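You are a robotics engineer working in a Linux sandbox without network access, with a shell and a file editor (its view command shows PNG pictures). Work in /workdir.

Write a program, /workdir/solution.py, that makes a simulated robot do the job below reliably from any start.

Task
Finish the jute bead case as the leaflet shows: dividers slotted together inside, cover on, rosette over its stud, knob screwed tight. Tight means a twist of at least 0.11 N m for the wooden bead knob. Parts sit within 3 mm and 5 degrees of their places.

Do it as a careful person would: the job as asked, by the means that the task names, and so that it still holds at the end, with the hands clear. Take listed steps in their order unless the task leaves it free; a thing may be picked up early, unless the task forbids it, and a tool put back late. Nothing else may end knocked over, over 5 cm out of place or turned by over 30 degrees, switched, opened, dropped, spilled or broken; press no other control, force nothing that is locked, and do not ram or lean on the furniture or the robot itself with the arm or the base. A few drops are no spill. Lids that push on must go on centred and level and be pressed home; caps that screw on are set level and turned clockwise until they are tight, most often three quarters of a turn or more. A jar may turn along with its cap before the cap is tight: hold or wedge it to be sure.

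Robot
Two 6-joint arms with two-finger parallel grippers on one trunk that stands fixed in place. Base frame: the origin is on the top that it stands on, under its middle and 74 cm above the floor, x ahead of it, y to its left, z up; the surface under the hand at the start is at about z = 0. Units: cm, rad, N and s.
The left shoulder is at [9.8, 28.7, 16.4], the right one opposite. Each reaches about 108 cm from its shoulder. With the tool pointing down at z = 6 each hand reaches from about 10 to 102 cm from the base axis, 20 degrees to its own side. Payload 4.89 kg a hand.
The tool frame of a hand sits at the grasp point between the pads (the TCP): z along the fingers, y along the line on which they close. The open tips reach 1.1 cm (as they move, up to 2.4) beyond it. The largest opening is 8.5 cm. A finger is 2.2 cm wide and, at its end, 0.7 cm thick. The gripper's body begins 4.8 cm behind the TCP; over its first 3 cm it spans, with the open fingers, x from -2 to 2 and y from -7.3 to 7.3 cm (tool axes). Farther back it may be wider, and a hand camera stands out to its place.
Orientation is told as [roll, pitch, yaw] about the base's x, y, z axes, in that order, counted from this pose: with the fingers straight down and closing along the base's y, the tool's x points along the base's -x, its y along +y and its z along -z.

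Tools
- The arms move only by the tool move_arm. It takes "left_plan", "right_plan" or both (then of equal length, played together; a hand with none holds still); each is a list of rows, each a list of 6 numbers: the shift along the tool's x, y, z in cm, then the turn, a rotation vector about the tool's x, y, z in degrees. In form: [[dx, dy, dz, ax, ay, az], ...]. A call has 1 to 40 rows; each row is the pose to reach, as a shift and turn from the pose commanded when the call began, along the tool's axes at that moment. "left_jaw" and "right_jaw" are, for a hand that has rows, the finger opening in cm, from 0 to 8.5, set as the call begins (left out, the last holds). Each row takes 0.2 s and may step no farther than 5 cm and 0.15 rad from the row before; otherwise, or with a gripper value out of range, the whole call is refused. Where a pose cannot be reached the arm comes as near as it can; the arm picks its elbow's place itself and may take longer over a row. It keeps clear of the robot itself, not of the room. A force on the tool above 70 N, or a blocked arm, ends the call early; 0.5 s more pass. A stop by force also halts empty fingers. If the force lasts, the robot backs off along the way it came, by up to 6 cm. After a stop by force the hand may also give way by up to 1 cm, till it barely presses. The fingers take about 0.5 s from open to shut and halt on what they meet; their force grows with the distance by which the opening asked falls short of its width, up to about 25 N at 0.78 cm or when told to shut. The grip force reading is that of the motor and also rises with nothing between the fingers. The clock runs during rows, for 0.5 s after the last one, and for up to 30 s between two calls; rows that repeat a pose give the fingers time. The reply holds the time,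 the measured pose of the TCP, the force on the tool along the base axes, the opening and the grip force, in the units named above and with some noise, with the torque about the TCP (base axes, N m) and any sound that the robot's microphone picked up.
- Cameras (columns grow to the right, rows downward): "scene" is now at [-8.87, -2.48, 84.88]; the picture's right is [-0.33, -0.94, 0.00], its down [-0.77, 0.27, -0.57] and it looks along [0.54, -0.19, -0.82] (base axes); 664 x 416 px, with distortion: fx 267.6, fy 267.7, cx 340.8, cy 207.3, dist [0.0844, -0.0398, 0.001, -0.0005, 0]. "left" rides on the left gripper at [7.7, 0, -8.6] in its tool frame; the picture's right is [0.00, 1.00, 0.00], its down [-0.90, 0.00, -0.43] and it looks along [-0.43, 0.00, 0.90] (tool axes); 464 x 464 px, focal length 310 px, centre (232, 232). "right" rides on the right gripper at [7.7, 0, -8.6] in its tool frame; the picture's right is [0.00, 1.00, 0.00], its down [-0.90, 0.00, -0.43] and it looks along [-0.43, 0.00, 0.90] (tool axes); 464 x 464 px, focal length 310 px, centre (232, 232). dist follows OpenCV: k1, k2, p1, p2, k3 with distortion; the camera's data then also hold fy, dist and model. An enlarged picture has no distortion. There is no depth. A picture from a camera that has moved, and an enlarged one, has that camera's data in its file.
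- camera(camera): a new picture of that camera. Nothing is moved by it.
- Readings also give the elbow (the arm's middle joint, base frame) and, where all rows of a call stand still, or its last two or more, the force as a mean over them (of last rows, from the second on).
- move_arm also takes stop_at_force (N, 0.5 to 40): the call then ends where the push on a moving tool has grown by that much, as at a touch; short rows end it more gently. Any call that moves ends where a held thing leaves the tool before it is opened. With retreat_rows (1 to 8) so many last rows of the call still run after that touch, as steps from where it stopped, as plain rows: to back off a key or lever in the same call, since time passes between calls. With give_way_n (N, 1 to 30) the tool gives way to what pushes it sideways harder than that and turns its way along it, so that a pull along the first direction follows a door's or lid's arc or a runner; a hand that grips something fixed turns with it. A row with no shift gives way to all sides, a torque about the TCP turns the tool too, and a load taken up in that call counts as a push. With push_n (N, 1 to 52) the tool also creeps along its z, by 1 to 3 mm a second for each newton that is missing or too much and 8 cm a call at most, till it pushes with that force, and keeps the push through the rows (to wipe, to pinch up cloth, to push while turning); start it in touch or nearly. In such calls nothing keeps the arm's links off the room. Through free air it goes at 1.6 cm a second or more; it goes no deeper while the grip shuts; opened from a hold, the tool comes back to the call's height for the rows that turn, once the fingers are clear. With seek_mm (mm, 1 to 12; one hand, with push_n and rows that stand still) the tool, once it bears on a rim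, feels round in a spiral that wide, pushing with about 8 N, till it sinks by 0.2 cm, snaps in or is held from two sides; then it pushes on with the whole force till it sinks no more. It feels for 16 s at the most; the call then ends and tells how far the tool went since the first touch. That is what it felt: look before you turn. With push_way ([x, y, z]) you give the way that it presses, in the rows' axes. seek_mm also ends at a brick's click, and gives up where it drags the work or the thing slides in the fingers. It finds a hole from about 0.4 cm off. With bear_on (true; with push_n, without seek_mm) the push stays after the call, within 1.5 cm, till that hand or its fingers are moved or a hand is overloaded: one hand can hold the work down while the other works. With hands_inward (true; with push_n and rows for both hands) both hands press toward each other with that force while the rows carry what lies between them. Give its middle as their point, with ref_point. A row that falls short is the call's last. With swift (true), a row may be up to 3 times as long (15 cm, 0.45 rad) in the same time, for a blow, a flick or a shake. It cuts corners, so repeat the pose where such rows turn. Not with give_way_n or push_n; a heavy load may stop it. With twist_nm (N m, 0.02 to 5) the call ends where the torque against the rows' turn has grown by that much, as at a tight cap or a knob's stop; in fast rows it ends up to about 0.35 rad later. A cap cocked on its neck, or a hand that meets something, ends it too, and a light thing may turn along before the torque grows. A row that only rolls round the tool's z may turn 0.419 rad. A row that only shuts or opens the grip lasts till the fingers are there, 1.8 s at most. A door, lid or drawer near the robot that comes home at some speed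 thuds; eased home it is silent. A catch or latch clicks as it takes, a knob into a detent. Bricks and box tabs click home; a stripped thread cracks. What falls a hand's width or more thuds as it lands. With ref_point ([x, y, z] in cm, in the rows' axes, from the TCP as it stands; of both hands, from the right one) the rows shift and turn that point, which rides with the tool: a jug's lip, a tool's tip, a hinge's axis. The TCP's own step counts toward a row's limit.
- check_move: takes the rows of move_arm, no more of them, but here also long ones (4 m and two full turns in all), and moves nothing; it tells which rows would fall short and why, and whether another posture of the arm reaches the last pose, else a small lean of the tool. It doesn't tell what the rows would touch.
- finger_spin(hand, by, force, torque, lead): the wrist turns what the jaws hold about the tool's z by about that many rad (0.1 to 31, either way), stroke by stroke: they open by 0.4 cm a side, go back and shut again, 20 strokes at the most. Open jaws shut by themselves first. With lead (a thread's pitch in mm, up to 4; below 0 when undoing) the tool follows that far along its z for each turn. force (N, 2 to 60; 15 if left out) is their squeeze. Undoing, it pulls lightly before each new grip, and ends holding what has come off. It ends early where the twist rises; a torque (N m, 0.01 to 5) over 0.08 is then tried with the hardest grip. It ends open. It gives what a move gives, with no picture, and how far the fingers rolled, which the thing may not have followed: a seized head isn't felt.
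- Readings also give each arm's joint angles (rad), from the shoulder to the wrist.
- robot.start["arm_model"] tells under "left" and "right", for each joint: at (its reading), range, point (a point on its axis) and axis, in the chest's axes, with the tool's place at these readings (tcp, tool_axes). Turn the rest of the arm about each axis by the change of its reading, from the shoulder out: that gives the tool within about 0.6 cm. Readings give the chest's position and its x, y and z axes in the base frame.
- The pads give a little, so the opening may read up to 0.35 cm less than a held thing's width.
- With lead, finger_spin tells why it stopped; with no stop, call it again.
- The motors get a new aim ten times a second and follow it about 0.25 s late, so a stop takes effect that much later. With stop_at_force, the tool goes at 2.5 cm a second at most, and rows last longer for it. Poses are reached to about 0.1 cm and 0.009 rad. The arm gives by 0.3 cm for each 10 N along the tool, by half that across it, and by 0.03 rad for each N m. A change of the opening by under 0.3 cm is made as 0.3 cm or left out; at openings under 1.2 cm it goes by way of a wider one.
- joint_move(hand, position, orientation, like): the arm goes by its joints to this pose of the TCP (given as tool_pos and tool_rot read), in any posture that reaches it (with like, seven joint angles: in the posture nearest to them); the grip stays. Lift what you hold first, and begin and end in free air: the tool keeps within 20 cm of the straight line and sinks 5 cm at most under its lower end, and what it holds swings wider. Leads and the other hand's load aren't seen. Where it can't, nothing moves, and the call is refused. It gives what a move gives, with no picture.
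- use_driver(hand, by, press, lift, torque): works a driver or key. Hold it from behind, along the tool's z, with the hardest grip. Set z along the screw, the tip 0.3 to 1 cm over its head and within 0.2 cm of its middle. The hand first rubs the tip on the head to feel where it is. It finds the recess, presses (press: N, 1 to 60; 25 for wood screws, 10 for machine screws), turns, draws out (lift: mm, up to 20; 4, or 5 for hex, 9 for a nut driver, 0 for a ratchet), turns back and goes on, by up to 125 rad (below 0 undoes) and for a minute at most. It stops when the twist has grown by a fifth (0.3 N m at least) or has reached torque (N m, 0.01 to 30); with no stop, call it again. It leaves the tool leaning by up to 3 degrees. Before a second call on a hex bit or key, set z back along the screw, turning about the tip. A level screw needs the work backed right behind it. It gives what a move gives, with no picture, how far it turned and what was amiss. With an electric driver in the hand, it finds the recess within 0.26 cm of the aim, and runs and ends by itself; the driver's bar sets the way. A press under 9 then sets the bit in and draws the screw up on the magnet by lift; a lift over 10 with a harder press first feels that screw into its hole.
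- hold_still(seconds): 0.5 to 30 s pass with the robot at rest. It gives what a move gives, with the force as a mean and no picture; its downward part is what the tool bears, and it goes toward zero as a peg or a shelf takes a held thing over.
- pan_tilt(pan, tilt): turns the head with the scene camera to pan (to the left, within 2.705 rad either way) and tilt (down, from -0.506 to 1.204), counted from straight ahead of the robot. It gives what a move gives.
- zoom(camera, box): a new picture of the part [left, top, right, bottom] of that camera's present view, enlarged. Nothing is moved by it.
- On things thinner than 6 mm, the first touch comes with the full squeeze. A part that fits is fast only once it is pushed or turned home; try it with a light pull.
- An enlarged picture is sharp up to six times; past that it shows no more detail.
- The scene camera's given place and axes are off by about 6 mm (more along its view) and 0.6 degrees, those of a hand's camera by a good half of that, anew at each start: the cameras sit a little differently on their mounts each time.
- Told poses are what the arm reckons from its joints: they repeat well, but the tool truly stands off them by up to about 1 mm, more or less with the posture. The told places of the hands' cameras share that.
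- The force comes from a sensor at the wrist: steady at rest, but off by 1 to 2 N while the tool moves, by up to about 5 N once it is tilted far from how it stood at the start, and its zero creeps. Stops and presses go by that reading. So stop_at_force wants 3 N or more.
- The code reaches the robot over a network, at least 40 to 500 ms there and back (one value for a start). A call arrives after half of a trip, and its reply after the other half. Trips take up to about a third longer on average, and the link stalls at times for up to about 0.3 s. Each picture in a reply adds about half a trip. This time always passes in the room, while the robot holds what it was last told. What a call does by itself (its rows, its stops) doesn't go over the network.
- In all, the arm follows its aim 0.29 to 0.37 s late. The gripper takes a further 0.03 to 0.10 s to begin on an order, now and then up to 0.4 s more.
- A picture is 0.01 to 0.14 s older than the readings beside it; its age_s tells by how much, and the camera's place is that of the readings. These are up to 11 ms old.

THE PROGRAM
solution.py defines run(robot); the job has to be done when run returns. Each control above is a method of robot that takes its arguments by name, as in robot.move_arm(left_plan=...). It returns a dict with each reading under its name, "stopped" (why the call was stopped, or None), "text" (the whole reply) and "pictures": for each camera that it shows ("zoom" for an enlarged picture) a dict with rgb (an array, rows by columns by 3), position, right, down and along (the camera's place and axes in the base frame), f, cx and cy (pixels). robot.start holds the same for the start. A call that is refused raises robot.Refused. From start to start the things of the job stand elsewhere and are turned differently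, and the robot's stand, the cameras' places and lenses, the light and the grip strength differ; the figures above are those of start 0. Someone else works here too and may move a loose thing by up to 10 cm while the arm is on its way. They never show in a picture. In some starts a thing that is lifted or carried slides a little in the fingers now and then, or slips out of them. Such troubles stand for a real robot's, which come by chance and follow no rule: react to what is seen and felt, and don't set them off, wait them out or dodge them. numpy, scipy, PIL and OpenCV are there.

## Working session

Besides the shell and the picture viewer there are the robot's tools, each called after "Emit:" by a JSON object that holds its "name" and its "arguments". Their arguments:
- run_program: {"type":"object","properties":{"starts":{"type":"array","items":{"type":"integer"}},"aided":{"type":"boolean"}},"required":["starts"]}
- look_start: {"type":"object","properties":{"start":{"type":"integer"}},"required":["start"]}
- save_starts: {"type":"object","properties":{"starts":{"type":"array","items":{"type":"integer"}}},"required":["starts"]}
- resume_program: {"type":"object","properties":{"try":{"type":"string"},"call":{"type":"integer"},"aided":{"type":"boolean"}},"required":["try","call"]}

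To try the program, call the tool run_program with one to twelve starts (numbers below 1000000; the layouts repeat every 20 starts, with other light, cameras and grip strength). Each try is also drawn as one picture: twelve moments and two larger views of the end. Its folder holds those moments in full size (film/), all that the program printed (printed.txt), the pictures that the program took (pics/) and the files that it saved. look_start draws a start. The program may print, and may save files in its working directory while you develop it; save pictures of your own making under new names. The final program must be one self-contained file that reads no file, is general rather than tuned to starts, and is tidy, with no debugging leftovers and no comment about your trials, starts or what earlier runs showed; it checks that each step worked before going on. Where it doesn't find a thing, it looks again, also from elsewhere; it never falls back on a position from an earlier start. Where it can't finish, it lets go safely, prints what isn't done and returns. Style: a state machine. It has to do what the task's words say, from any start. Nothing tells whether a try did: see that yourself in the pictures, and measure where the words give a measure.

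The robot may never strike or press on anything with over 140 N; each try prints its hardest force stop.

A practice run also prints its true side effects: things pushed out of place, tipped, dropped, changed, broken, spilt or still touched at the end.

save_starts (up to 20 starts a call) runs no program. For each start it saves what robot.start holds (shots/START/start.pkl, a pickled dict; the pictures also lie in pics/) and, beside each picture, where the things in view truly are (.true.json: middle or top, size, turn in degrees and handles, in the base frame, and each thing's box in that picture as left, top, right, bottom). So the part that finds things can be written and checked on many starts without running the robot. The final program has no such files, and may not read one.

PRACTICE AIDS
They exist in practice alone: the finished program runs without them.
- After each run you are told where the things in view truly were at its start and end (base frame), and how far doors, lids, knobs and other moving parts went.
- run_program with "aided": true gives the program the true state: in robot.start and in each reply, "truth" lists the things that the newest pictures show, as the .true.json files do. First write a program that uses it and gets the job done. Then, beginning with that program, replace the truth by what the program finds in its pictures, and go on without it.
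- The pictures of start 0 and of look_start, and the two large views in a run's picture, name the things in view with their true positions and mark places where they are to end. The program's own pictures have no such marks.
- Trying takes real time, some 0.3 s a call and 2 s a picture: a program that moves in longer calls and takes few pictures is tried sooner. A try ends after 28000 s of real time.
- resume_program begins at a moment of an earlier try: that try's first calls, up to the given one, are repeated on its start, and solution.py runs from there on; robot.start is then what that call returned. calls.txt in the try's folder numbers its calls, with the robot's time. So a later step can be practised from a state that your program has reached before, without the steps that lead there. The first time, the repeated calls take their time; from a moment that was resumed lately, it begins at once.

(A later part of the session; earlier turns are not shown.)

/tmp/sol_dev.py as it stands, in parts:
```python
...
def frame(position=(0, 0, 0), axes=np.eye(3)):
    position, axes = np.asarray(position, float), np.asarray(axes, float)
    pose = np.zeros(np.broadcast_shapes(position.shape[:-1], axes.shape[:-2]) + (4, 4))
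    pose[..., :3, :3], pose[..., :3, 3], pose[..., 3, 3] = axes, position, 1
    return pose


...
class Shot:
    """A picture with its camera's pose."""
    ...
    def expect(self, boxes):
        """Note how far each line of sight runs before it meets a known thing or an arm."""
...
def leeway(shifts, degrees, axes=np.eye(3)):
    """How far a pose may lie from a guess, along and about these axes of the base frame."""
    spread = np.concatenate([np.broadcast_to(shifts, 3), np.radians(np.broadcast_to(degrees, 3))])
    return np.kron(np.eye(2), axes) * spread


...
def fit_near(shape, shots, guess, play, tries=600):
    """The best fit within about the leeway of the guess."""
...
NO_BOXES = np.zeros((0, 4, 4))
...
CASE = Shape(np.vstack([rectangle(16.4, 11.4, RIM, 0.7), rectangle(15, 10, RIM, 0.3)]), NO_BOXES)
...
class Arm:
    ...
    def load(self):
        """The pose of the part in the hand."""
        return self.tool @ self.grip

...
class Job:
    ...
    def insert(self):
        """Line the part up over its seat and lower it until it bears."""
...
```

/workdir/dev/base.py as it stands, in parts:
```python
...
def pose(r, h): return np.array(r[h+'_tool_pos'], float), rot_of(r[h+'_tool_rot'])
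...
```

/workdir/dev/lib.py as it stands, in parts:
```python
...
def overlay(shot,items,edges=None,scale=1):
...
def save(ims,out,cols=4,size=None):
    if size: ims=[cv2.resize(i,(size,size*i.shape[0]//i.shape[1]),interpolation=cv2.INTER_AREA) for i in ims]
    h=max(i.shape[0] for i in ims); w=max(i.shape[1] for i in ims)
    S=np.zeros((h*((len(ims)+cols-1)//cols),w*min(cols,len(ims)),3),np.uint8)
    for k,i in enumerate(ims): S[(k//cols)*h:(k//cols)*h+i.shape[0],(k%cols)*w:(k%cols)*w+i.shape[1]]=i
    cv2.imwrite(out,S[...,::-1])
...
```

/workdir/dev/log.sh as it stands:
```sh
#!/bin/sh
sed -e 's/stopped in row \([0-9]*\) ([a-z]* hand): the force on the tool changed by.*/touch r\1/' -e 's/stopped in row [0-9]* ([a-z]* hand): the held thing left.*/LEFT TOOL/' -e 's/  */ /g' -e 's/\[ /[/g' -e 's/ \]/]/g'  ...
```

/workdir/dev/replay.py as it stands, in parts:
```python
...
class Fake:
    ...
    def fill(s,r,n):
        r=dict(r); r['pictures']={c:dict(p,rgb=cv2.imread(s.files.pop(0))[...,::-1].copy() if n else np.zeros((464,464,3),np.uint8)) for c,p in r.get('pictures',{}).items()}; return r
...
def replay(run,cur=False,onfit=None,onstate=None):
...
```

```bash
cd /workdir; W=200 dev/log.sh runs/022_start13 | sed -n '/The cover is seen/,$p'
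```

```text
The cover is seen 0.5 mm and 0.5 degrees from its place.
[find]  #208 f49 spot [57, 28, 4, 4, 2, 2] rosette x2 sup 1.08 st 0.00 [56 53]/[98 97] sc 57 [22.82 -39.54 1.44] tilt 1.9 yaw 5.2 ERR [-0.08 -0.04 0.04] T 0 yaw -134
[reach]  #209 check right hand would fall short: row 14 (row 14: the arm would meet the robot's body; short by 0.9 cm and 0.0 rad;
 #210 check right hand would fall short: row 12, 13 (row 12: the arm would meet the robot's body; short by 0.7 cm and 0.0 
 #211 check right hand would fall short: row 15, 24, 25 (row 15: the arm would meet the robot's body; short by 0.3 cm and 
 #212 check right hand would fall short: row 15, 26 (row 15: the arm would meet the robot's body; short by 0.3 cm and 5.00
 #213 check right hand would fall short: row 15, 28 (row 15: the arm would meet the robot's body; short by 0.2 cm and 3.63
 #214 check right hand would fall short: row 17, 18 (row 17: the arm would meet the robot's body; short by 0.6 cm and 0.0 
[close]  #217 f50 close rosette x1 sup 1.05 st 0.00 [55]/[100] sc 26 [22.85 -39.49 1.44] tilt 1.9 yaw 123.9 ERR [-0.05 0.01 0.04] T 0 yaw -134
[carry_over] [align]  #230 f51 measure stud x1 sup 1.25 st 0.00 [27]/[36] sc 20 [32.49 -4.56 7.72] tilt 0.0 yaw 90.3 ERR [-0.01 -0.06 0.02] T 0 yaw -90
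 #230 f52 <genexpr> rosette x2 sup 1.16 st 0.00 [60 41]/[98 70] sc 54 [35.62 -3.62 11.72] tilt 4.7 yaw 149.7 ERR [-0.08 -0.02 0.12] T 2 yaw -108
 #230 f53 <genexpr> rosette x2 sup 1.20 st 0.00 [61 43]/[98 70] sc 58 [35.61 -3.61 11.73] tilt 4.6 yaw 149.1 ERR [-0.09 -0.01 0.13] T 2 yaw -108
[insert]  #233 right [32.92, -4.58, 10.43] F [-0.3, 1.1, -0.2] w 4.33 touch r20
[release] [check]  #237 f54 <genexpr> rosette x2 sup 0.85 st 0.00 [35 40]/[79 90] sc 29 [32.51 -4.53 8.45] tilt 2.0 yaw 149.2 ERR [-0.09 0.07 0.05] T 0 yaw -108
 #237 f55 <genexpr> rosette x2 sup 0.85 st 0.00 [35 39]/[79 90] sc 29 [32.51 -4.53 8.44] tilt 2.0 yaw 149.2 ERR [-0.09 0.07 0.04] T 0 yaw -108
The rosette is seen 1.0 mm and 2.0 degrees from its place.
[find]  #243 f56 spot [59, 30, 21, 19] knob x2 sup 1.12 st 0.03 [47 43]/[59 59] sc 60 [21.84 -29.46 1.96] tilt 0.7 yaw -2.9 ERR [-0.06 -0.06 0.06] T 0 yaw 147
[reach]  #244 check right hand would fall short: row 14 (row 14: the arm would meet the robot's body; short by 0.7 cm and 0.0 rad;
[close]  #247 f57 close knob x1 sup 1.27 st 0.07 [50]/[58] sc 31 [21.88 -29.4 1.96] tilt 0.7 yaw 9.3 ERR [-0.02 -0. 0.06] T 0 yaw 147
[carry_over] [align]  #258 f58 measure stud x1 sup 1.06 st 0.00 [22]/[34] sc 14 [32.51 -4.55 7.71] tilt 0.0 yaw 90.3 ERR [0.01 -0.05 0.01] T 0 yaw -90
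 #258 f59 <genexpr> knob x2 sup 1.04 st 0.00 [40 8]/[53 13] sc 30 [34.32 -3.47 12.45] tilt 1.3 yaw 30.2 ERR [0.02 0.03 0.05] T 1 yaw 168
 #258 f60 <genexpr> knob x2 sup 1.04 st 0.00 [39 8]/[53 13] sc 31 [34.31 -3.47 12.46] tilt 1.4 yaw 29.8 ERR [0.01 0.03 0.06] T 1 yaw 168
[insert]  #260 right [32.99, -4.31, 12.74] F [0.7, 0.5, 0.0] w 2.31 touch r10
 #261 right [32.66, -4.41, 12.26] F [1.5, -0.7, 1.8] w 2.29 stopped in row 2 (right hand): it sank and bears again, or is held from two sides; the commanded pose is now the measured one the right tool
[release] [check]  #265 f61 <genexpr> knob x2 sup 0.80 st 0.00 [52 16]/[67 59] sc 38 [32.38 -4.6 10.34] tilt 0.6 yaw 29.1 ERR [-0.02 -0. -0.06] T 0 yaw 173
 #265 f62 <genexpr> knob x2 sup 0.77 st 0.00 [47 19]/[67 59] sc 35 [32.41 -4.63 10.32] tilt 0.2 yaw 29.1 ERR [0.01 -0.03 -0.08] T 0 yaw 173
[screw]  #271 finger_spin right [32.48, -4.42, 11.83] F [0.3, -0.6, 0.2] w 3.59 fingers rolled: 17.628 | strokes: 7
 #272 finger_spin right [32.59, -4.46, 11.96] F [0.9, 0.2, 0.2] w 3.53 fingers rolled: 15.708 | strokes: 6
 #273 finger_spin right [32.58, -4.49, 11.96] F [0.6, 0.8, -0.1] w 3.53 the twist at the wrist rose to the torque asked for fingers rolled: 4.677 | strokes: 4 | stopped: the twist at the wrist rose to
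 #279 f63 spot [34, 11, 10, 6, 5, 2] knob x2 sup 0.76 st 0.00 [30 31]/[59 59] sc 35 [32.5 -4.5 9.77] tilt 1.6 yaw 88.9 ERR [-0.1 0. -0.03] T 0 yaw 173
 #282 f64 spot [29, 12, 10, 6, 3, 0] knob x3 sup 0.57 st 0.00 [22 34 12]/[59 59 59] UNSEEN sc 29 [32.51 -4.52 9.81] tilt 1.9 yaw 89.7 ERR [-0.09 -0.02 0.01] T 0 yaw 173
 #285 f65 spot [45, 14, 13, 10, 4, 2] knob x4 sup 0.62 st 0.03 [22 25 10 46]/[59 59 59 67] UNSEEN sc 45 [32.56 -4.51 9.72] tilt 0.3 yaw 89.4 ERR [-0.04 -0.01 -0.08] T 0 yaw 173
Setback: the knob is not seen all the way down
[find]  #289 check right hand would fall short: row 14, 15, 16, 17, 18, 19, 20, 21, 22 (row 14: joint 6 at its end (1 is at the s
 #292 f66 spot [57, 19, 12, 12, 11, 7] knob x2 sup 1.02 st 0.00 [38 49]/[59 66] sc 58 [32.57 -4.49 9.76] tilt 0.8 yaw 23.8 ERR [-0.03 0.01 -0.04] T 0 yaw 173
[screw]  #296 finger_spin right [32.57, -4.49, 11.56] F [0.2, -0.2, -0.4] w 3.57 the twist at the wrist rose to the torque asked for fingers rolled: 0.14 | strokes: 2 | stopped: the twist at the wrist
 #304 f67 spot [38, 15, 8, 7, 6, 6] knob x2 sup 0.81 st 0.00 [32 33]/[59 59] sc 39 [32.45 -4.48 9.86] tilt 0.8 yaw 89.6 ERR [-0.05 0.02 0.06] T 0 yaw 173
The knob has been tightened to 0.16 N m.
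The knob is seen 0.9 mm and 0.8 degrees from its place.
[finish] The bead case is finished.
```

```bash
cd /workdir && W=200 dev/log.sh runs/022_start14 | sed -n '/The cover is seen/,$p'; echo ======; W=200 dev/log.sh runs/022_start15 | sed -n '/The long divider is seen/,$p' | head -70
```

```text
The cover is seen 0.5 mm and 0.5 degrees from its place.
[find]  #207 check right hand would fall short: row 8 (row 8: the arm would meet the robot's body; short by 3.5 cm and 0.0 rad; n
 #210 check right hand would fall short: row 7 (row 7: the arm would meet the robot's body; short by 3.5 cm and 0.0 rad; n
 #213 check right hand would fall short: row 7 (row 7: the arm would meet the robot's body; short by 3.5 cm and 0.0 rad; n
 #216 f49 spot [56, 23, 3] rosette x2 sup 1.06 st 0.00 [52 52]/[97 93] sc 57 [15.34 -34.43 1.18] tilt 12.1 yaw 3.5 ERR [0.04 -0.03 0.08] T 15 yaw -4
[reach] [close]  #219 f50 close rosette x1 sup 0.93 st 0.00 [42]/[87] sc 19 [15.33 -34.39 1.18] tilt 12.1 yaw 5.1 ERR [0.03 0.01 0.08] T 15 yaw -4
 #223 right [15.46, -34.05, 8.42] F [-0.7, -0.2, 0.5] w 4.17 right hand out of reach, approached as far as the arm can: row 5 (row 5: the arm would meet the robot's body; short by 1.5 cm and 0.0 rad)
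[carry_over] [hand_over] [set_down] Setback: there is no way to a spot for the rosette
[carry_over] [hand_over] [set_down] Setback: there is no way to a spot for the rosette
[carry_over] [hand_over] [set_down] Setback: there is no way to a spot for the rosette
[carry_over] [hand_over] [set_down] Setback: there is no way to a spot for the rosette
[give_up] [set_down] Setback: there is no way to a spot for the rosette
[give_up] [finish] Not done: rosette, knob.
======
The long divider is seen 1.5 mm and 2.4 degrees from its place.
[find]  #88 f17 spot [47] long x2 sup 0.81 st 0.00 [33 42]/[69 64] sc 48 [27.32 24.46 2.86] tilt 0.3 yaw -179.6 ERR [-0.18 -0.04 0.06] T 0 yaw 0
[reach] [close]  #91 f18 close long x1 sup 1.14 st 0.00 [55]/[69] sc 41 [27.33 24.58 2.86] tilt 0.3 yaw -179.8 ERR [-0.17 0.08 0.06] T 0 yaw 0
[carry_over] [align]  #102 f20 <genexpr> long x2 sup 0.55 st 0.00 [6 31]/[34 62] UNSEEN sc 18 [25.96 6. 8.43] tilt 1.6 yaw 89.8 ERR [-0.04 0.4 -0.27] T 0 yaw -89
 #102 f21 <genexpr> long x2 sup 0.86 st 0.00 [21 37]/[34 62] sc 38 [26.09 5.99 8.59] tilt 2.2 yaw 90.6 ERR [0.09 0.39 -0.11] T 0 yaw -89
[insert]  #104 left [25.74, 5.06, 11.01] F [-0.1, -0.8, 0.6] w 0.28 touch r4
Setback: the long divider stuck 4.9 cm over its seat
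[carry_over] [align]  #110 f23 <genexpr> long x2 sup 0.79 st 0.00 [21 33]/[35 64] sc 35 [25.87 5.63 8.79] tilt 0.2 yaw 90.8 ERR [0.17 0.43 -0.11] T 2 yaw -89
 #110 f24 <genexpr> long x2 sup 0.80 st 0.00 [22 33]/[35 62] sc 35 [25.87 5.65 8.8] tilt 0.1 yaw 90.9 ERR [0.17 0.45 -0.1] T 2 yaw -89
[insert]  #114 left [25.63, 4.96, 11.03] F [-0.4, -0.4, 0.7] w 0.28 touch r5
Setback: the long divider stuck 4.9 cm over its seat
[carry_over] [align]  #120 f26 <genexpr> long x2 sup 0.82 st 0.00 [22 34]/[34 64] sc 36 [25.89 5.53 8.79] tilt 0.3 yaw 90.6 ERR [0.09 0.43 -0.11] T 2 yaw -90
 #120 f27 <genexpr> long x2 sup 0.83 st 0.00 [21 35]/[34 64] sc 37 [25.9 5.52 8.81] tilt 0.4 yaw 90.6 ERR [0.1 0.42 -0.09] T 2 yaw -90
[insert]  #124 left [25.69, 4.94, 11.09] F [0.3, -0.3, -0.1] w 0.28 touch r4
Setback: the long divider stuck 5.0 cm over its seat
[carry_over] [align]  #130 f29 <genexpr> long x2 sup 0.79 st 0.00 [21 33]/[35 62] sc 34 [25.84 5.68 8.74] tilt 0.1 yaw 90.8 ERR [0.14 0.48 -0.06] T 3 yaw -90
 #130 f30 <genexpr> long x2 sup 0.79 st 0.00 [21 33]/[35 62] sc 34 [25.84 5.68 8.73] tilt 0.1 yaw 90.8 ERR [0.14 0.48 -0.07] T 3 yaw -90
[insert]  #132 left [25.72, 4.91, 11.04] F [0.4, -0.6, 0.0] w 0.28 touch r4
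Setback: the long divider stuck 4.9 cm over its seat
[carry_over] [align]  #138 f32 <genexpr> long x2 sup 0.81 st 0.00 [22 33]/[34 62] sc 35 [25.94 5.62 8.82] tilt 0.2 yaw 90.1 ERR [0.14 0.42 -0.08] T 3 yaw -90
 #138 f33 <genexpr> long x2 sup 0.81 st 0.00 [22 33]/[34 62] sc 35 [25.94 5.61 8.82] tilt 0.2 yaw 90.1 ERR [0.14 0.41 -0.08] T 3 yaw -90
[insert]  #140 left [25.69, 4.96, 11.08] F [-0.1, -0.2, 0.7] w 0.28 touch r4
Setback: the long divider stuck 5.0 cm over its seat
[carry_over] [align]  #146 f35 <genexpr> long x2 sup 0.80 st 0.00 [20 34]/[34 62] sc 35 [25.83 5.71 8.71] tilt 0.8 yaw 90.8 ERR [0.13 0.51 -0.09] T 2 yaw -90
 #146 f36 <genexpr> long x2 sup 0.80 st 0.00 [21 34]/[34 62] sc 35 [25.82 5.72 8.71] tilt 0.8 yaw 90.7 ERR [0.12 0.52 -0.09] T 2 yaw -90
[insert]  #148 left [25.72, 4.82, 11.09] F [0.4, -0.6, 0.6] w 0.28 touch r4
Setback: the long divider stuck 5.0 cm over its seat
[carry_over] [align]  #154 f38 <genexpr> long x2 sup 0.79 st 0.00 [21 33]/[35 62] sc 35 [25.84 5.64 8.73] tilt 0.3 yaw 90.2 ERR [0.14 0.44 -0.07] T 3 yaw -90
 #154 f39 <genexpr> long x2 sup 0.80 st 0.00 [21 34]/[35 62] sc 35 [25.84 5.64 8.73] tilt 0.3 yaw 90.2 ERR [0.14 0.44 -0.07] T 3 yaw -90
[insert]  #156 left [25.71, 4.89, 11.05] F [-0.2, -0.9, 0.7] w 0.28 touch r4
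Setback: the long divider stuck 4.9 cm over its seat
[give_up] [set_down]  #162 left [44.66, -24.57, 5.66] F [0.4, -0.8, 1.0] w 0.28 touch r7
[give_up] [finish] Not done: long divider, short divider, short divider, short divider, cover, rosette, knob.
```

```bash
cd /workdir && cat > dev/tr.py <<'E'
"""tr.py RUN NAME [from]: where a thing truly was, call by call (changes only)"""
import sys,pickle,numpy as np
st,calls=pickle.load(open(sys.argv[1]+'/calls.pkl','rb')); last=None
for i,(n,kw,r) in enumerate(calls,1):
    if isinstance(r,str) or i<int((sys.argv+[0])[3]): continue
    T=[(t['centre'],t['tilt'],round(t['yaw'])) for t in r.get('truth',[]) if sys.argv[2] in t['name']]
    if T and T!=last: print(i,n,r.get('t'),T,'L',r.get('left_tool_pos'),'R',r.get('right_tool_pos')); last=T
E
python3 dev/tr.py runs/022_start13 rosette 228; python3 dev/replay.py runs/022_start13 54 58 63
```

```text
228 zoom None [([35.7, -3.6, 11.6], 2, -108)] L None R None
231 move_arm 386.5 [([35.7, -3.6, 12.3], 2, -108)] L [28.09, 5.18, 23.07] R [35.86, -3.56, 14.47]
232 move_arm 388.2 [([32.6, -4.5, 11.7], 3, -108)] L [28.09, 5.17, 23.08] R [32.91, -4.52, 13.78]
233 move_arm 392.8 [([32.6, -4.6, 8.3], 0, -108)] L [28.1, 5.18, 23.07] R [32.92, -4.58, 10.43]
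234 move_arm 394.7 [([32.6, -4.6, 8.4], 0, -108)] L [28.1, 5.18, 23.07] R [32.92, -4.58, 10.45]
261 move_arm 441.6 [([32.3, -4.7, 8.5], 1, -108)] L [24.45, 1.89, 26.03] R [32.66, -4.41, 12.26]
262 move_arm 443.4 [([32.4, -4.7, 8.4], 0, -108)] L [24.45, 1.88, 26.03] R [32.69, -4.41, 12.27]
271 finger_spin 521.0 [([32.5, -4.4, 8.4], 0, -109)] L [36.02, 35.7, 33.07] R [32.48, -4.42, 11.83]
272 finger_spin 582.0 [([30.1, -1.2, 7.8], 15, -100)] L [36.02, 35.7, 33.07] R [32.59, -4.46, 11.96]
273 finger_spin 618.1 [([30.1, -1.2, 7.8], 14, -99)] L [36.02, 35.7, 33.07] R [32.58, -4.49, 11.96]
296 finger_spin 669.7 [([30.0, -1.2, 7.8], 14, -100)] L [36.02, 35.7, 33.07] R [32.57, -4.49, 11.56]
```

View /workdir/pics/a.png

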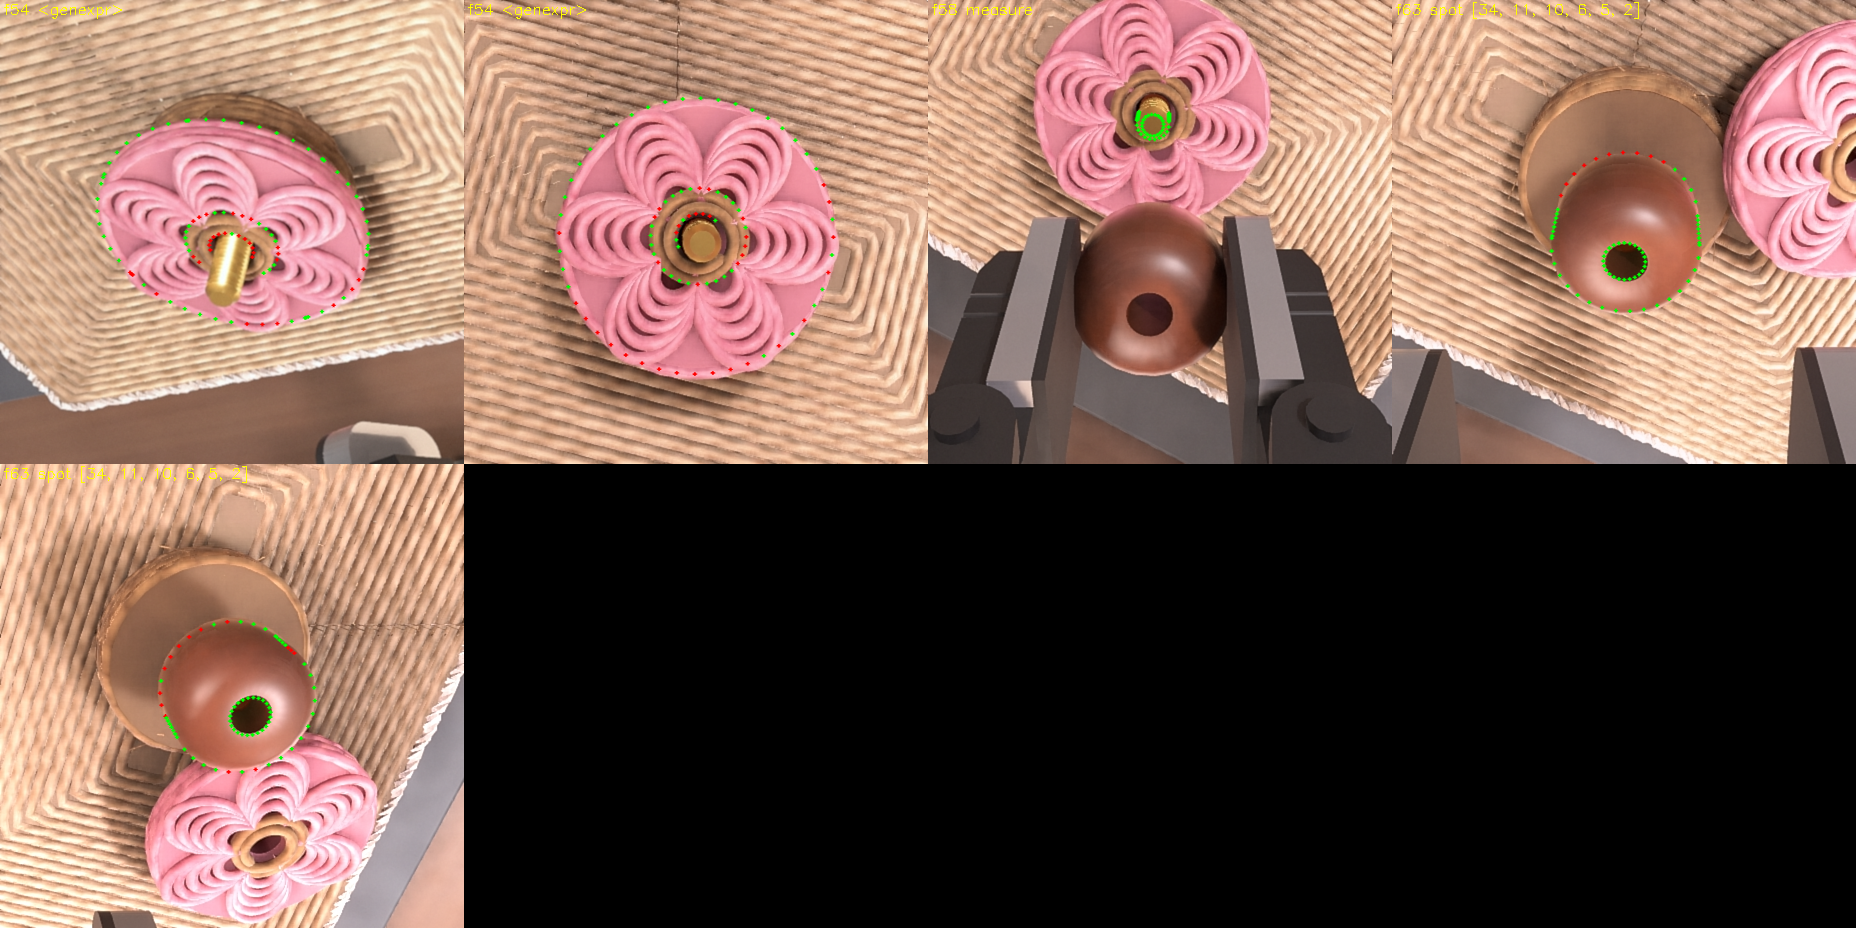

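```bash
cd /workdir && cat > dev/jumps.py <<'E'
"""things that moved by more than 1.5 cm while no hand held anything"""
import sys,pickle,numpy as np
for run in sys.argv[1:]:
    st,calls=pickle.load(open(run+'/calls.pkl','rb')); last={}; lt=0; pos={}
    snaps=[pickle.loads(s) for s in pickle.load(open(run+'/snap.pkl','rb'))]
    for i,(n,kw,r) in enumerate(calls,1):
        if isinstance(r,str): continue
        s=[x for x in snaps if x['n']<i][-1]
        for h in('left','right'): pos[h]=r.get(h+'_tool_pos',pos.get(h))
        for t in r.get('truth',[]):
            k=t['name']; ix={'bead case cover':5,'pierced rosette':6,'wooden bead knob':7}.get(k)
            if ix is None: continue
            c=np.array(t['centre'])
            if k in last and np.linalg.norm(c-last[k][0])>1.5 and not(s['part']==ix and s['state'] in('close','carry_over','align','insert','note_drop','set_down','hand_over') and (s['state']!='close' or c[2]>last[k][0][2]+1)):
                print(run[5:],k,f'#{last[k][1]}->{i}',n,s['state'],s['part'],'t',r.get('t'),last[k][0],c,'d %.1f'%np.linalg.norm((c-last[k][0])[:2]),'yaw',last[k][2],round(t['yaw']),'R',pos['right'])
            last[k]=(c,i,round(t['yaw']))
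E
python3 dev/jumps.py runs/01[78]* runs/02[012]*
```

```text
020_start2 pierced rosette #201->202 move_arm find 6 t 404.4 [ 21.3 -38.6   1.3] [ 18.3 -42.2   0.5] d 4.7 yaw -51 -46 R [30.97, -43.12, 6.67]
020_start2 pierced rosette #202->203 zoom find 6 t None [ 18.3 -42.2   0.5] [ 15.4 -46.7   0.5] d 5.4 yaw -46 -42 R [30.97, -43.12, 6.67]
020_start5 wooden bead knob #353->354 move_arm search 7 t 530.7 [ 42.5 -22.4   1.9] [ 39.2 -18.4   1.9] d 5.2 yaw 145 150 R [47.59, -20.32, 9.24]
022_start13 pierced rosette #271->272 finger_spin screw 7 t 582.0 [32.5 -4.4  8.4] [30.1 -1.2  7.8] d 4.0 yaw -109 -100 R [32.59, -4.46, 11.96]
022_start14 pierced rosette #224->225 move_arm finish 6 t 403.8 [ 15.4 -34.4   6.1] [ 35.2 -35.5  30.7] d 19.8 yaw -7 124 R [35.92, -35.55, 32.92]
```

```bash
cd /workdir && W=200 dev/log.sh runs/022_start15 | head -24;  grep "measure jute" runs/022_start15/log.txt | head -3 | cut -c1-190; python3 dev/replay.py runs/022_start15 19 21 17 14
```

```text
[survey]  #8 f0 level jute x1 sup 0.88 st 0.00 [70]/[133] sc 43 [28.15 6.24 3.47] tilt 0.0 yaw 90.0 ERR [0.65 0.74 -0.03] T 0 yaw -90
 #8 f1 level jute x1 sup 0.94 st 0.00 [42]/[74] sc 26 [27.09 5.61 3.51] tilt 0.0 yaw 89.5 ERR [-0.41 0.11 0.01] T 0 yaw -90
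 #8 f2 level leaflet x2 sup 1.10 st 0.00 [31 12]/[46 20] sc 32 [53.14 15.66 13.3] tilt 0.0 yaw 7.3 ERR [-0.06 0.06 0.] T 0 yaw -83
[calibrate]  mount 4 [-0.3 -1.1 0.36] [-2.82 0.34 -0.18] board [27.8 5.81 3.41] tilt 0.1 yaw 90.5 ERR [0.3 0.31 -0.09] T 0 yaw -90
 cast [0. 0.03 0.01]
 mount 4 [0.27 -0.06 -0.03] [-0.06 -0.7 -0.44] board [27.41 5.49 3.5] tilt 0.0 yaw 90.3 ERR [-0.09 -0.01 -0.] T 0 yaw -90
 cast [0. 0.04 0.01]
[take_stock]  #42 f3 level cover x2 sup 0.74 st 0.00 [126 44]/[242 185] sc 80 [31.26 -15.6 3.22] tilt 0.1 yaw 69.6 ERR [0.66 0.6 0.02] T 0 yaw -111
 #42 f4 spot [138, 72, 71, 62, 38, 38] cover x2 sup 0.99 st 0.00 [157 73]/[243 189] sc 138 [31.18 -15.64 3.3] tilt 3.4 yaw 69.4 ERR [0.58 0.56 0.1] T 0 yaw -111
 #42 f5 spot [56, 33, 29, 25, 22, 21] rosette x2 sup 0.98 st 0.00 [37 50]/[89 80] sc 57 [24.79 -35.42 0.31] tilt 4.8 yaw -1.7 ERR [0.79 0.48 -0.19] T 0 yaw 114
 #42 f6 spot [38, 28, 25] knob x2 sup 0.93 st 0.00 [11 42]/[17 66] sc 38 [18.96 -6. 1.4] tilt 5.1 yaw 0.1 ERR [0.56 0.8 -0.5] T 0 yaw -105
[find]  #48 f7 spot [53] long x2 sup 0.87 st 0.00 [39 44]/[68 68] sc 53 [27.42 19.14 2.78] tilt 0.6 yaw -179.8 ERR [-0.08 0.14 -0.02] T 0 yaw 0
[reach] [close]  #51 f8 close long x1 sup 1.11 st 0.00 [56]/[73] sc 40 [27.42 19.07 2.78] tilt 0.9 yaw -179.8 ERR [-0.08 0.07 -0.02] T 0 yaw 0
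[carry_over] [align]  #64 f10 <genexpr> long x2 sup 0.67 st 0.00 [4 31]/[19 56] sc 20 [29.33 5.86 8.24] tilt 0.6 yaw 89.9 ERR [-0.07 0.16 -0.46] T 0 yaw -89
 #64 f11 <genexpr> long x2 sup 0.78 st 0.00 [10 31]/[20 56] sc 26 [29.38 5.94 8.17] tilt 1.3 yaw 90.1 ERR [-0.02 0.24 -0.53] T 0 yaw -89
[insert]  #66 left [29.13, 5.22, 10.66] F [-0.3, -0.2, 0.7] w 0.28 touch r7
Setback: the long divider stuck 4.1 cm over its seat
[carry_over] [align]  #76 f13 <genexpr> long x2 sup 0.77 st 0.00 [25 24]/[44 46] sc 31 [29.33 5.8 9.31] tilt 1.3 yaw 90.8 ERR [0.03 0.4 -0.09] T 2 yaw -89
 #76 f14 <genexpr> long x2 sup 0.85 st 0.00 [29 25]/[44 46] sc 35 [29.36 5.76 9.34] tilt 2.0 yaw 91.1 ERR [0.06 0.36 -0.06] T 2 yaw -89
[insert]  #78 left [29.03, 5.2, 8.55] F [0.0, 1.1, -1.5] w 0.28 touch r12
[release] [check]  #82 f15 <genexpr> long x2 sup 0.51 st 0.32 [46 10]/[72 86] UNSEEN sc 20 [29.35 5.81 5.77] tilt 2.1 yaw 90.2 ERR [0.15 0.41 2.47] T 0 yaw -90
 #82 f16 <genexpr> long x2 sup 0.86 st 0.00 [42 44]/[69 74] sc 57 [29.43 5.73 3.27] tilt 2.4 yaw 90.1 ERR [0.23 0.33 -0.03] T 0 yaw -90
The long divider is seen 1.5 mm and 2.4 degrees from its place.
[find]  #88 f17 spot [47] long x2 sup 0.81 st 0.00 [33 42]/[69 64] sc 48 [27.32 24.46 2.86] tilt 0.3 yaw -179.6 ERR [-0.18 -0.04 0.06] T 0 yaw 0
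   #64 f9 measure jute x1 sup 0.85 st 0.00 [43]/[85] sc 28 [27.56  5.51  3.47] tilt 0.0 yaw 90.3  ERR [ 0.06  0.01 -0.03] true tilt 0 yaw -90
   #76 f12 measure jute x1 sup 0.90 st 0.00 [48]/[88] sc 32 [27.53  5.5   3.47] tilt 0.0 yaw 90.3  ERR [ 0.03  0.   -0.03] true tilt 0 yaw -90
   #102 f19 measure jute x1 sup 1.25 st 0.00 [65]/[87] sc 49 [27.58  5.5   3.46] tilt 0.0 yaw 90.3  ERR [ 0.08 -0.   -0.04] true tilt 0 yaw -90
```

View /workdir/pics/a.png

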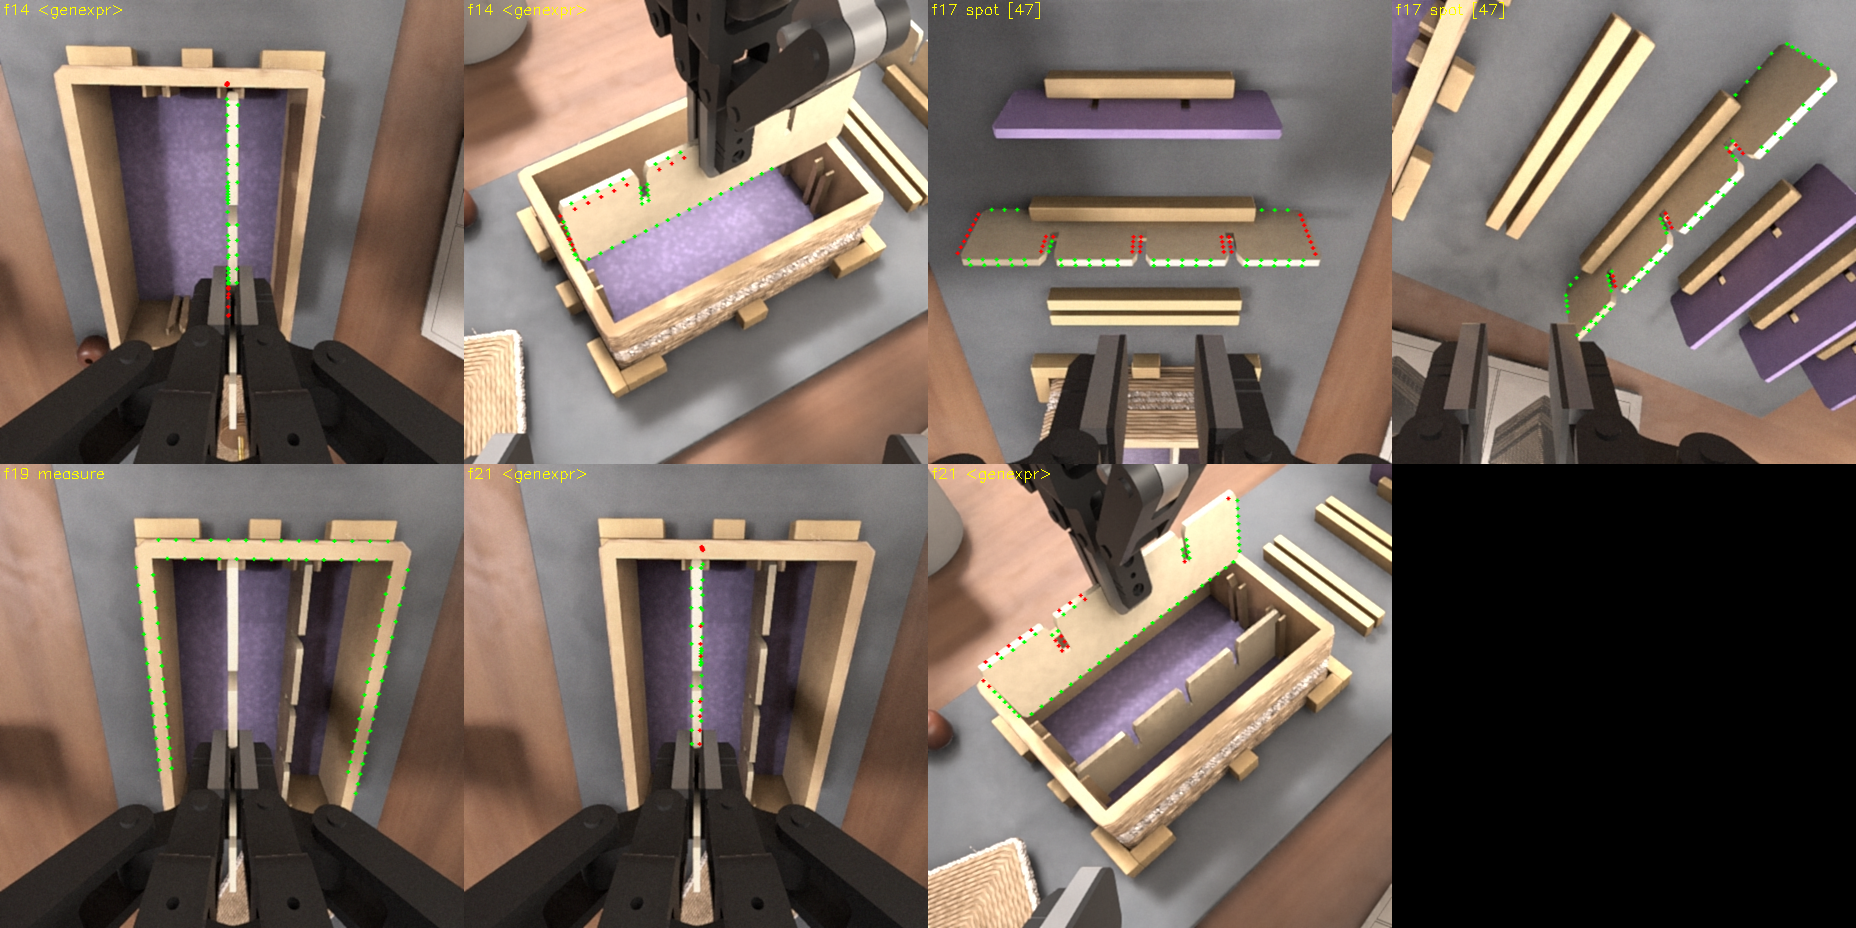

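```bash
cd /workdir && grep -h "mount" runs/02[12]*/log.txt | sed 's/  */ /g' | cut -c1-125; cat dev/grab.py
cat > dev/cal_grab.py <<'E'
import sys,pickle,glob,os; sys.path.insert(0,'dev')
import numpy as np,cv2,re
# first pictures of each run, with their camera data
out={}
for run in sorted(glob.glob('runs/02[12]*')):
    st,calls=pickle.load(open(run+'/calls.pkl','rb'))
    snaps=[pickle.loads(s) for s in pickle.load(open(run+'/snap.pkl','rb'))]
    import replay
    F=replay.Fake(run); pics=[]
    a=[s for s in snaps if s['state']=='calibrate'][0]; b=[s for s in snaps if s['state']=='take_stock'][0]
    for i,(n,kw,r) in enumerate(calls[:b['n']]):
        if isinstance(r,str): continue
        r=F.fill(r,i+1)
        for c,p in r['pictures'].items():
            if n=='camera': pics.append((i>=a['n'],c,p))
        T=[t for t in r.get('truth',[]) if 'jute' in t['name']] or T
    out[run]=dict(pics=pics,guess=a['board'],true=T[0])
pickle.dump(out,open('data/cal.pk','wb')); print({k:len(v['pics']) for k,v in out.items()})
E
python3 dev/cal_grab.py
```

```text
 mount 4 [ 0.27 -0.11 -0.47] [ 0.27 -0.09 -0.1 ] board [32.58 -9.49 3.51] tilt 0.0 yaw 90.0 ERR [0.08 0.01 0.01] true tilt 0 
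 mount 4 [0.08 0.08 0.75] [-0.11 0.09 0.03] board [32.56 -9.52 3.5 ] tilt 0.0 yaw 90.2 ERR [ 0.06 -0.02 -0. ] true tilt 0 yaw
 mount 4 [-0.17 0.59 0.08] [-0.15 -0.26 -0.13] board [32.5 0.46 3.5 ] tilt 0.0 yaw 89.7 ERR [-0. -0.04 -0. ] true tilt 0 yaw 
 mount 4 [ 0.28 -0.04 -0.02] [-0.02 0.25 0.03] board [32.48 0.49 3.5 ] tilt 0.0 yaw 89.9 ERR [-0.02 -0.01 0. ] true tilt 0 ya
 mount 4 [ 0.36 -0.2 0.64] [-0.06 -0.01 -0.02] board [32.46 -4.48 3.51] tilt 0.0 yaw 89.7 ERR [-0.04 0.02 0.01] true tilt 0 y
 mount 4 [-0.23 -0.06 -0.03] [-0.38 -0.01 -0.04] board [32.47 -4.46 3.5 ] tilt 0.0 yaw 89.7 ERR [-0.03 0.04 -0. ] true tilt 0
 mount 4 [ 0.07 0.11 -0.13] [ 0.06 -0.05 0.08] board [27.52 5.46 3.51] tilt 0.0 yaw 90.4 ERR [ 0.02 -0.04 0.01] true tilt 0 y
 mount 4 [ 0.03 -0.13 0.26] [-0.37 0.22 0.11] board [27.65 5.51 3.5 ] tilt 0.0 yaw 90.1 ERR [0.15 0.01 0. ] true tilt 0 yaw -
 mount 4 [ 0.14 -0.11 0.34] [-0.13 -0.12 0.01] board [32.5 0.47 3.51] tilt 0.0 yaw 90.0 ERR [-0. -0.03 0.01] true tilt 0 yaw 
 mount 4 [ 0.31 -0.14 -0.75] [-0.15 -0.03 -0.12] board [32.45 0.5 3.49] tilt 0.0 yaw 90.0 ERR [-0.05 -0. -0.01] true tilt 0 y
 mount 4 [ 0.22 -0.15 0.54] [0.3 0.14 0.1 ] board [32.53 -9.48 3.51] tilt 0.0 yaw 90.0 ERR [0.03 0.02 0.01] true tilt 0 yaw -
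 mount 4 [-0.26 0.1 -0.08] [ 0.09 -0.03 -0.04] board [32.5 -9.44 3.5 ] tilt 0.0 yaw 90.0 ERR [-0. 0.06 0. ] true tilt 0 yaw -
 mount 4 [-0.05 0.52 -0.06] [0.32 0.12 0.12] board [32.52 0.51 3.52] tilt 0.1 yaw 90.1 ERR [0.02 0.01 0.02] true tilt 0 yaw -
 mount 4 [ 0.22 0. -0.23] [ 0.21 -0.39 -0.25] board [32.44 0.55 3.51] tilt 0.0 yaw 89.8 ERR [-0.06 0.05 0.01] true tilt 0 yaw
 mount 4 [ 0.27 -0.24 0.81] [-0.34 0.11 -0.02] board [32.53 -4.5 3.52] tilt 0.0 yaw 90.4 ERR [ 0.03 -0. 0.02] true tilt 0 yaw
 mount 4 [-0.08 -0.37 -0.53] [-0.01 0.3 0.07] board [32.52 -4.46 3.51] tilt 0.0 yaw 90.2 ERR [0.02 0.04 0.01] true tilt 0 yaw
 mount 4 [0.11 0.19 0.3 ] [-0.22 0.01 -0.01] board [27.51 -4.48 3.5 ] tilt 0.0 yaw 89.8 ERR [ 0.01 0.02 -0. ] true tilt 0 yaw
 mount 4 [-0.56 0.13 -0.61] [0.04 0.15 0.07] board [27.5 -4.53 3.5 ] tilt 0.0 yaw 90.2 ERR [ 0. -0.03 -0. ] true tilt 0 yaw -
 mount 4 [-0.3 -1.1 0.36] [-2.82 0.34 -0.18] board [27.8 5.81 3.41] tilt 0.1 yaw 90.5 ERR [ 0.3 0.31 -0.09] true tilt 0 yaw -
 mount 4 [ 0.27 -0.06 -0.03] [-0.06 -0.7 -0.44] board [27.41 5.49 3.5 ] tilt 0.0 yaw 90.3 ERR [-0.09 -0.01 -0. ] true tilt 0 
 mount 4 [-0.14 0.04 -0.01] [0.06 0.03 0.01] board [32.5 -9.54 3.5 ] tilt 0.0 yaw 90.3 ERR [ 0. -0.04 0. ] true tilt 0 yaw -9
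 mount 4 [ 0.19 -0.24 0.37] [ 0.36 -0.09 -0. ] board [32.54 -9.45 3.5 ] tilt 0.0 yaw 90.3 ERR [0.04 0.05 0. ] true tilt 0 yaw
 mount 4 [0.22 0.26 0.34] [-0.61 0.1 0.02] board [32.43 0.47 3.5 ] tilt 0.0 yaw 89.7 ERR [-0.07 -0.03 0. ] true tilt 0 yaw -9
 mount 4 [0.03 0.21 0.06] [-0.28 -0.03 -0.05] board [32.5 0.49 3.51] tilt 0.0 yaw 89.8 ERR [-0. -0.01 0.01] true tilt 0 yaw -
 mount 4 [ 0.02 0.21 -0.51] [-0.26 0.15 0.06] board [32.54 0.44 3.5 ] tilt 0.0 yaw 90.0 ERR [ 0.04 -0.06 -0. ] true tilt 0 ya
 mount 4 [0.02 0.19 0.17] [ 0.09 0.08 -0. ] board [32.5 0.44 3.51] tilt 0.0 yaw 89.9 ERR [ 0. -0.06 0.01] true tilt 0 yaw -90
 mount 4 [-0.14 0.46 0.92] [0.19 0.12 0.09] board [32.5 0.5 3.5] tilt 0.0 yaw 89.9 ERR [-0. -0. 0.] true tilt 0 yaw -90
 mount 4 [-0.23 -0.16 -0.13] [-0.09 -0.22 -0.07] board [32.44 0.48 3.49] tilt 0.0 yaw 90.1 ERR [-0.06 -0.02 -0.01] true tilt 
"""grab.py RUN...: save the shots of all fits to data/RUN.pkl (pictures by file name)"""
import sys,os; sys.path.insert(0,'/workdir/dev')
import replay,pickle,numpy as np,cv2
os.makedirs('/workdir/data',exist_ok=True)
for run in sys.argv[1:]:
    D={}; J=[]
    def onfit(i,tag,shape,shots,f):
        import sol_rp as m
        j=J[-1]; h=j.holder
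        D[i]=dict(tag=tag,name=m._name(shape),shots=[dict(jpg=cv2.imencode('.jpg',s.rgb[...,::-1],[1,97,cv2.IMWRITE_JPEG_SAMPLING_FACTOR,cv2.IMWRITE_JPEG_SAMPLING_FACTOR_444])[1],camera=s.camera,f=s.f,centre=s.centre,screens=s.screens,depth=s.depth.astype(np.float16),squeeze=s.squeeze,cast=np.log(s.rgb[0,0]+24.)@np.array([[1/3,2,.5],[1/3,-2,.5],[1/3,0,-1]])-s.colours[0,0]) for s in shots],pose=f.pose if f else None,support=f.support if f else 0,truth=m._REC.truth,tool=h and h.tool,width=h and h.width,grip=h and h.grip,board=j.cell.board,leaflet=j.cell.leaflet,poses=[p.pose for p in j.cell.parts],part=j.part and j.cell.parts.index(j.part))
    replay.replay(run,onstate=lambda j,n:J.append(j),onfit=onfit)
    pickle.dump(D,open('/workdir/data/'+os.path.basename(run.rstrip('/'))+'.pkl','wb'))Traceback (most recent call last):
  File "/workdir/dev/cal_grab.py", line 16, in <module>
    T=[t for t in r.get('truth',[]) if 'jute' in t['name']] or T
                                                               ^
NameError: name 'T' is not defined
```

```bash
cd /workdir && sed -i 's/F=replay.Fake(run); pics=\[\]/F=replay.Fake(run); pics=[]; T=None/' dev/cal_grab.py && python3 dev/cal_grab.py | cut -c1-200 && cat > dev/cal1.py <<'E'
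import sys; sys.path.insert(0,'dev')
import lib,pickle
lib.load(globals())
D=pickle.load(open('data/cal.pk','rb'))
d=D['runs/022_start15']; shots=[Shot(p).expect(NO_BOXES) for cal,c,p in d['pics'] if cal and c=='right']
ims=[]
for s in shots:
    f=fit_near(CASE,[s],d['guess'],leeway(0.8,(1,1,2))); print(f.support,f.score,f.pose[:3,3],f.expected); ims.append(lib.overlay(s,[(CASE,f.pose)]))
    f=fit_near(CASE,[s],frame((27.5,5.5,0),d['guess'][:3,:3]),leeway(0.8,(1,1,2))); print('   ',f.support,f.score,f.pose[:3,3])
lib.save(ims,'pics/a.png',4,380)
E
python3 dev/cal1.py
```

```text
{'runs/021_start10': 10, 'runs/021_start11': 10, 'runs/021_start2': 10, 'runs/021_start4': 10, 'runs/021_start5': 10, 'runs/021_start6': 10, 'runs/022_start12': 10, 'runs/022_start13': 10, 'runs/022_s
1.231951990687664 71.30188150653342 [27.055  5.077  0.203] [132.223]
    1.2324778468697195 71.33871339908532 [27.052  5.074  0.205]
1.1486837384847721 67.84458510846122 [27.826  6.044  0.29 ] [135.581]
    1.276036167068325 78.39570430797222 [27.11  6.04  0.29]
1.3663270581490445 85.14116898246984 [28.028  5.963  0.33 ] [136.06]
    1.3635842237702114 84.93039189472638 [28.024  5.961  0.33 ]
1.1541325613238949 60.573294558944134 [27.514  6.269  0.026] [128.21]
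    1.1535236472445785 60.52469392278761 [27.511  6.268  0.027]
```

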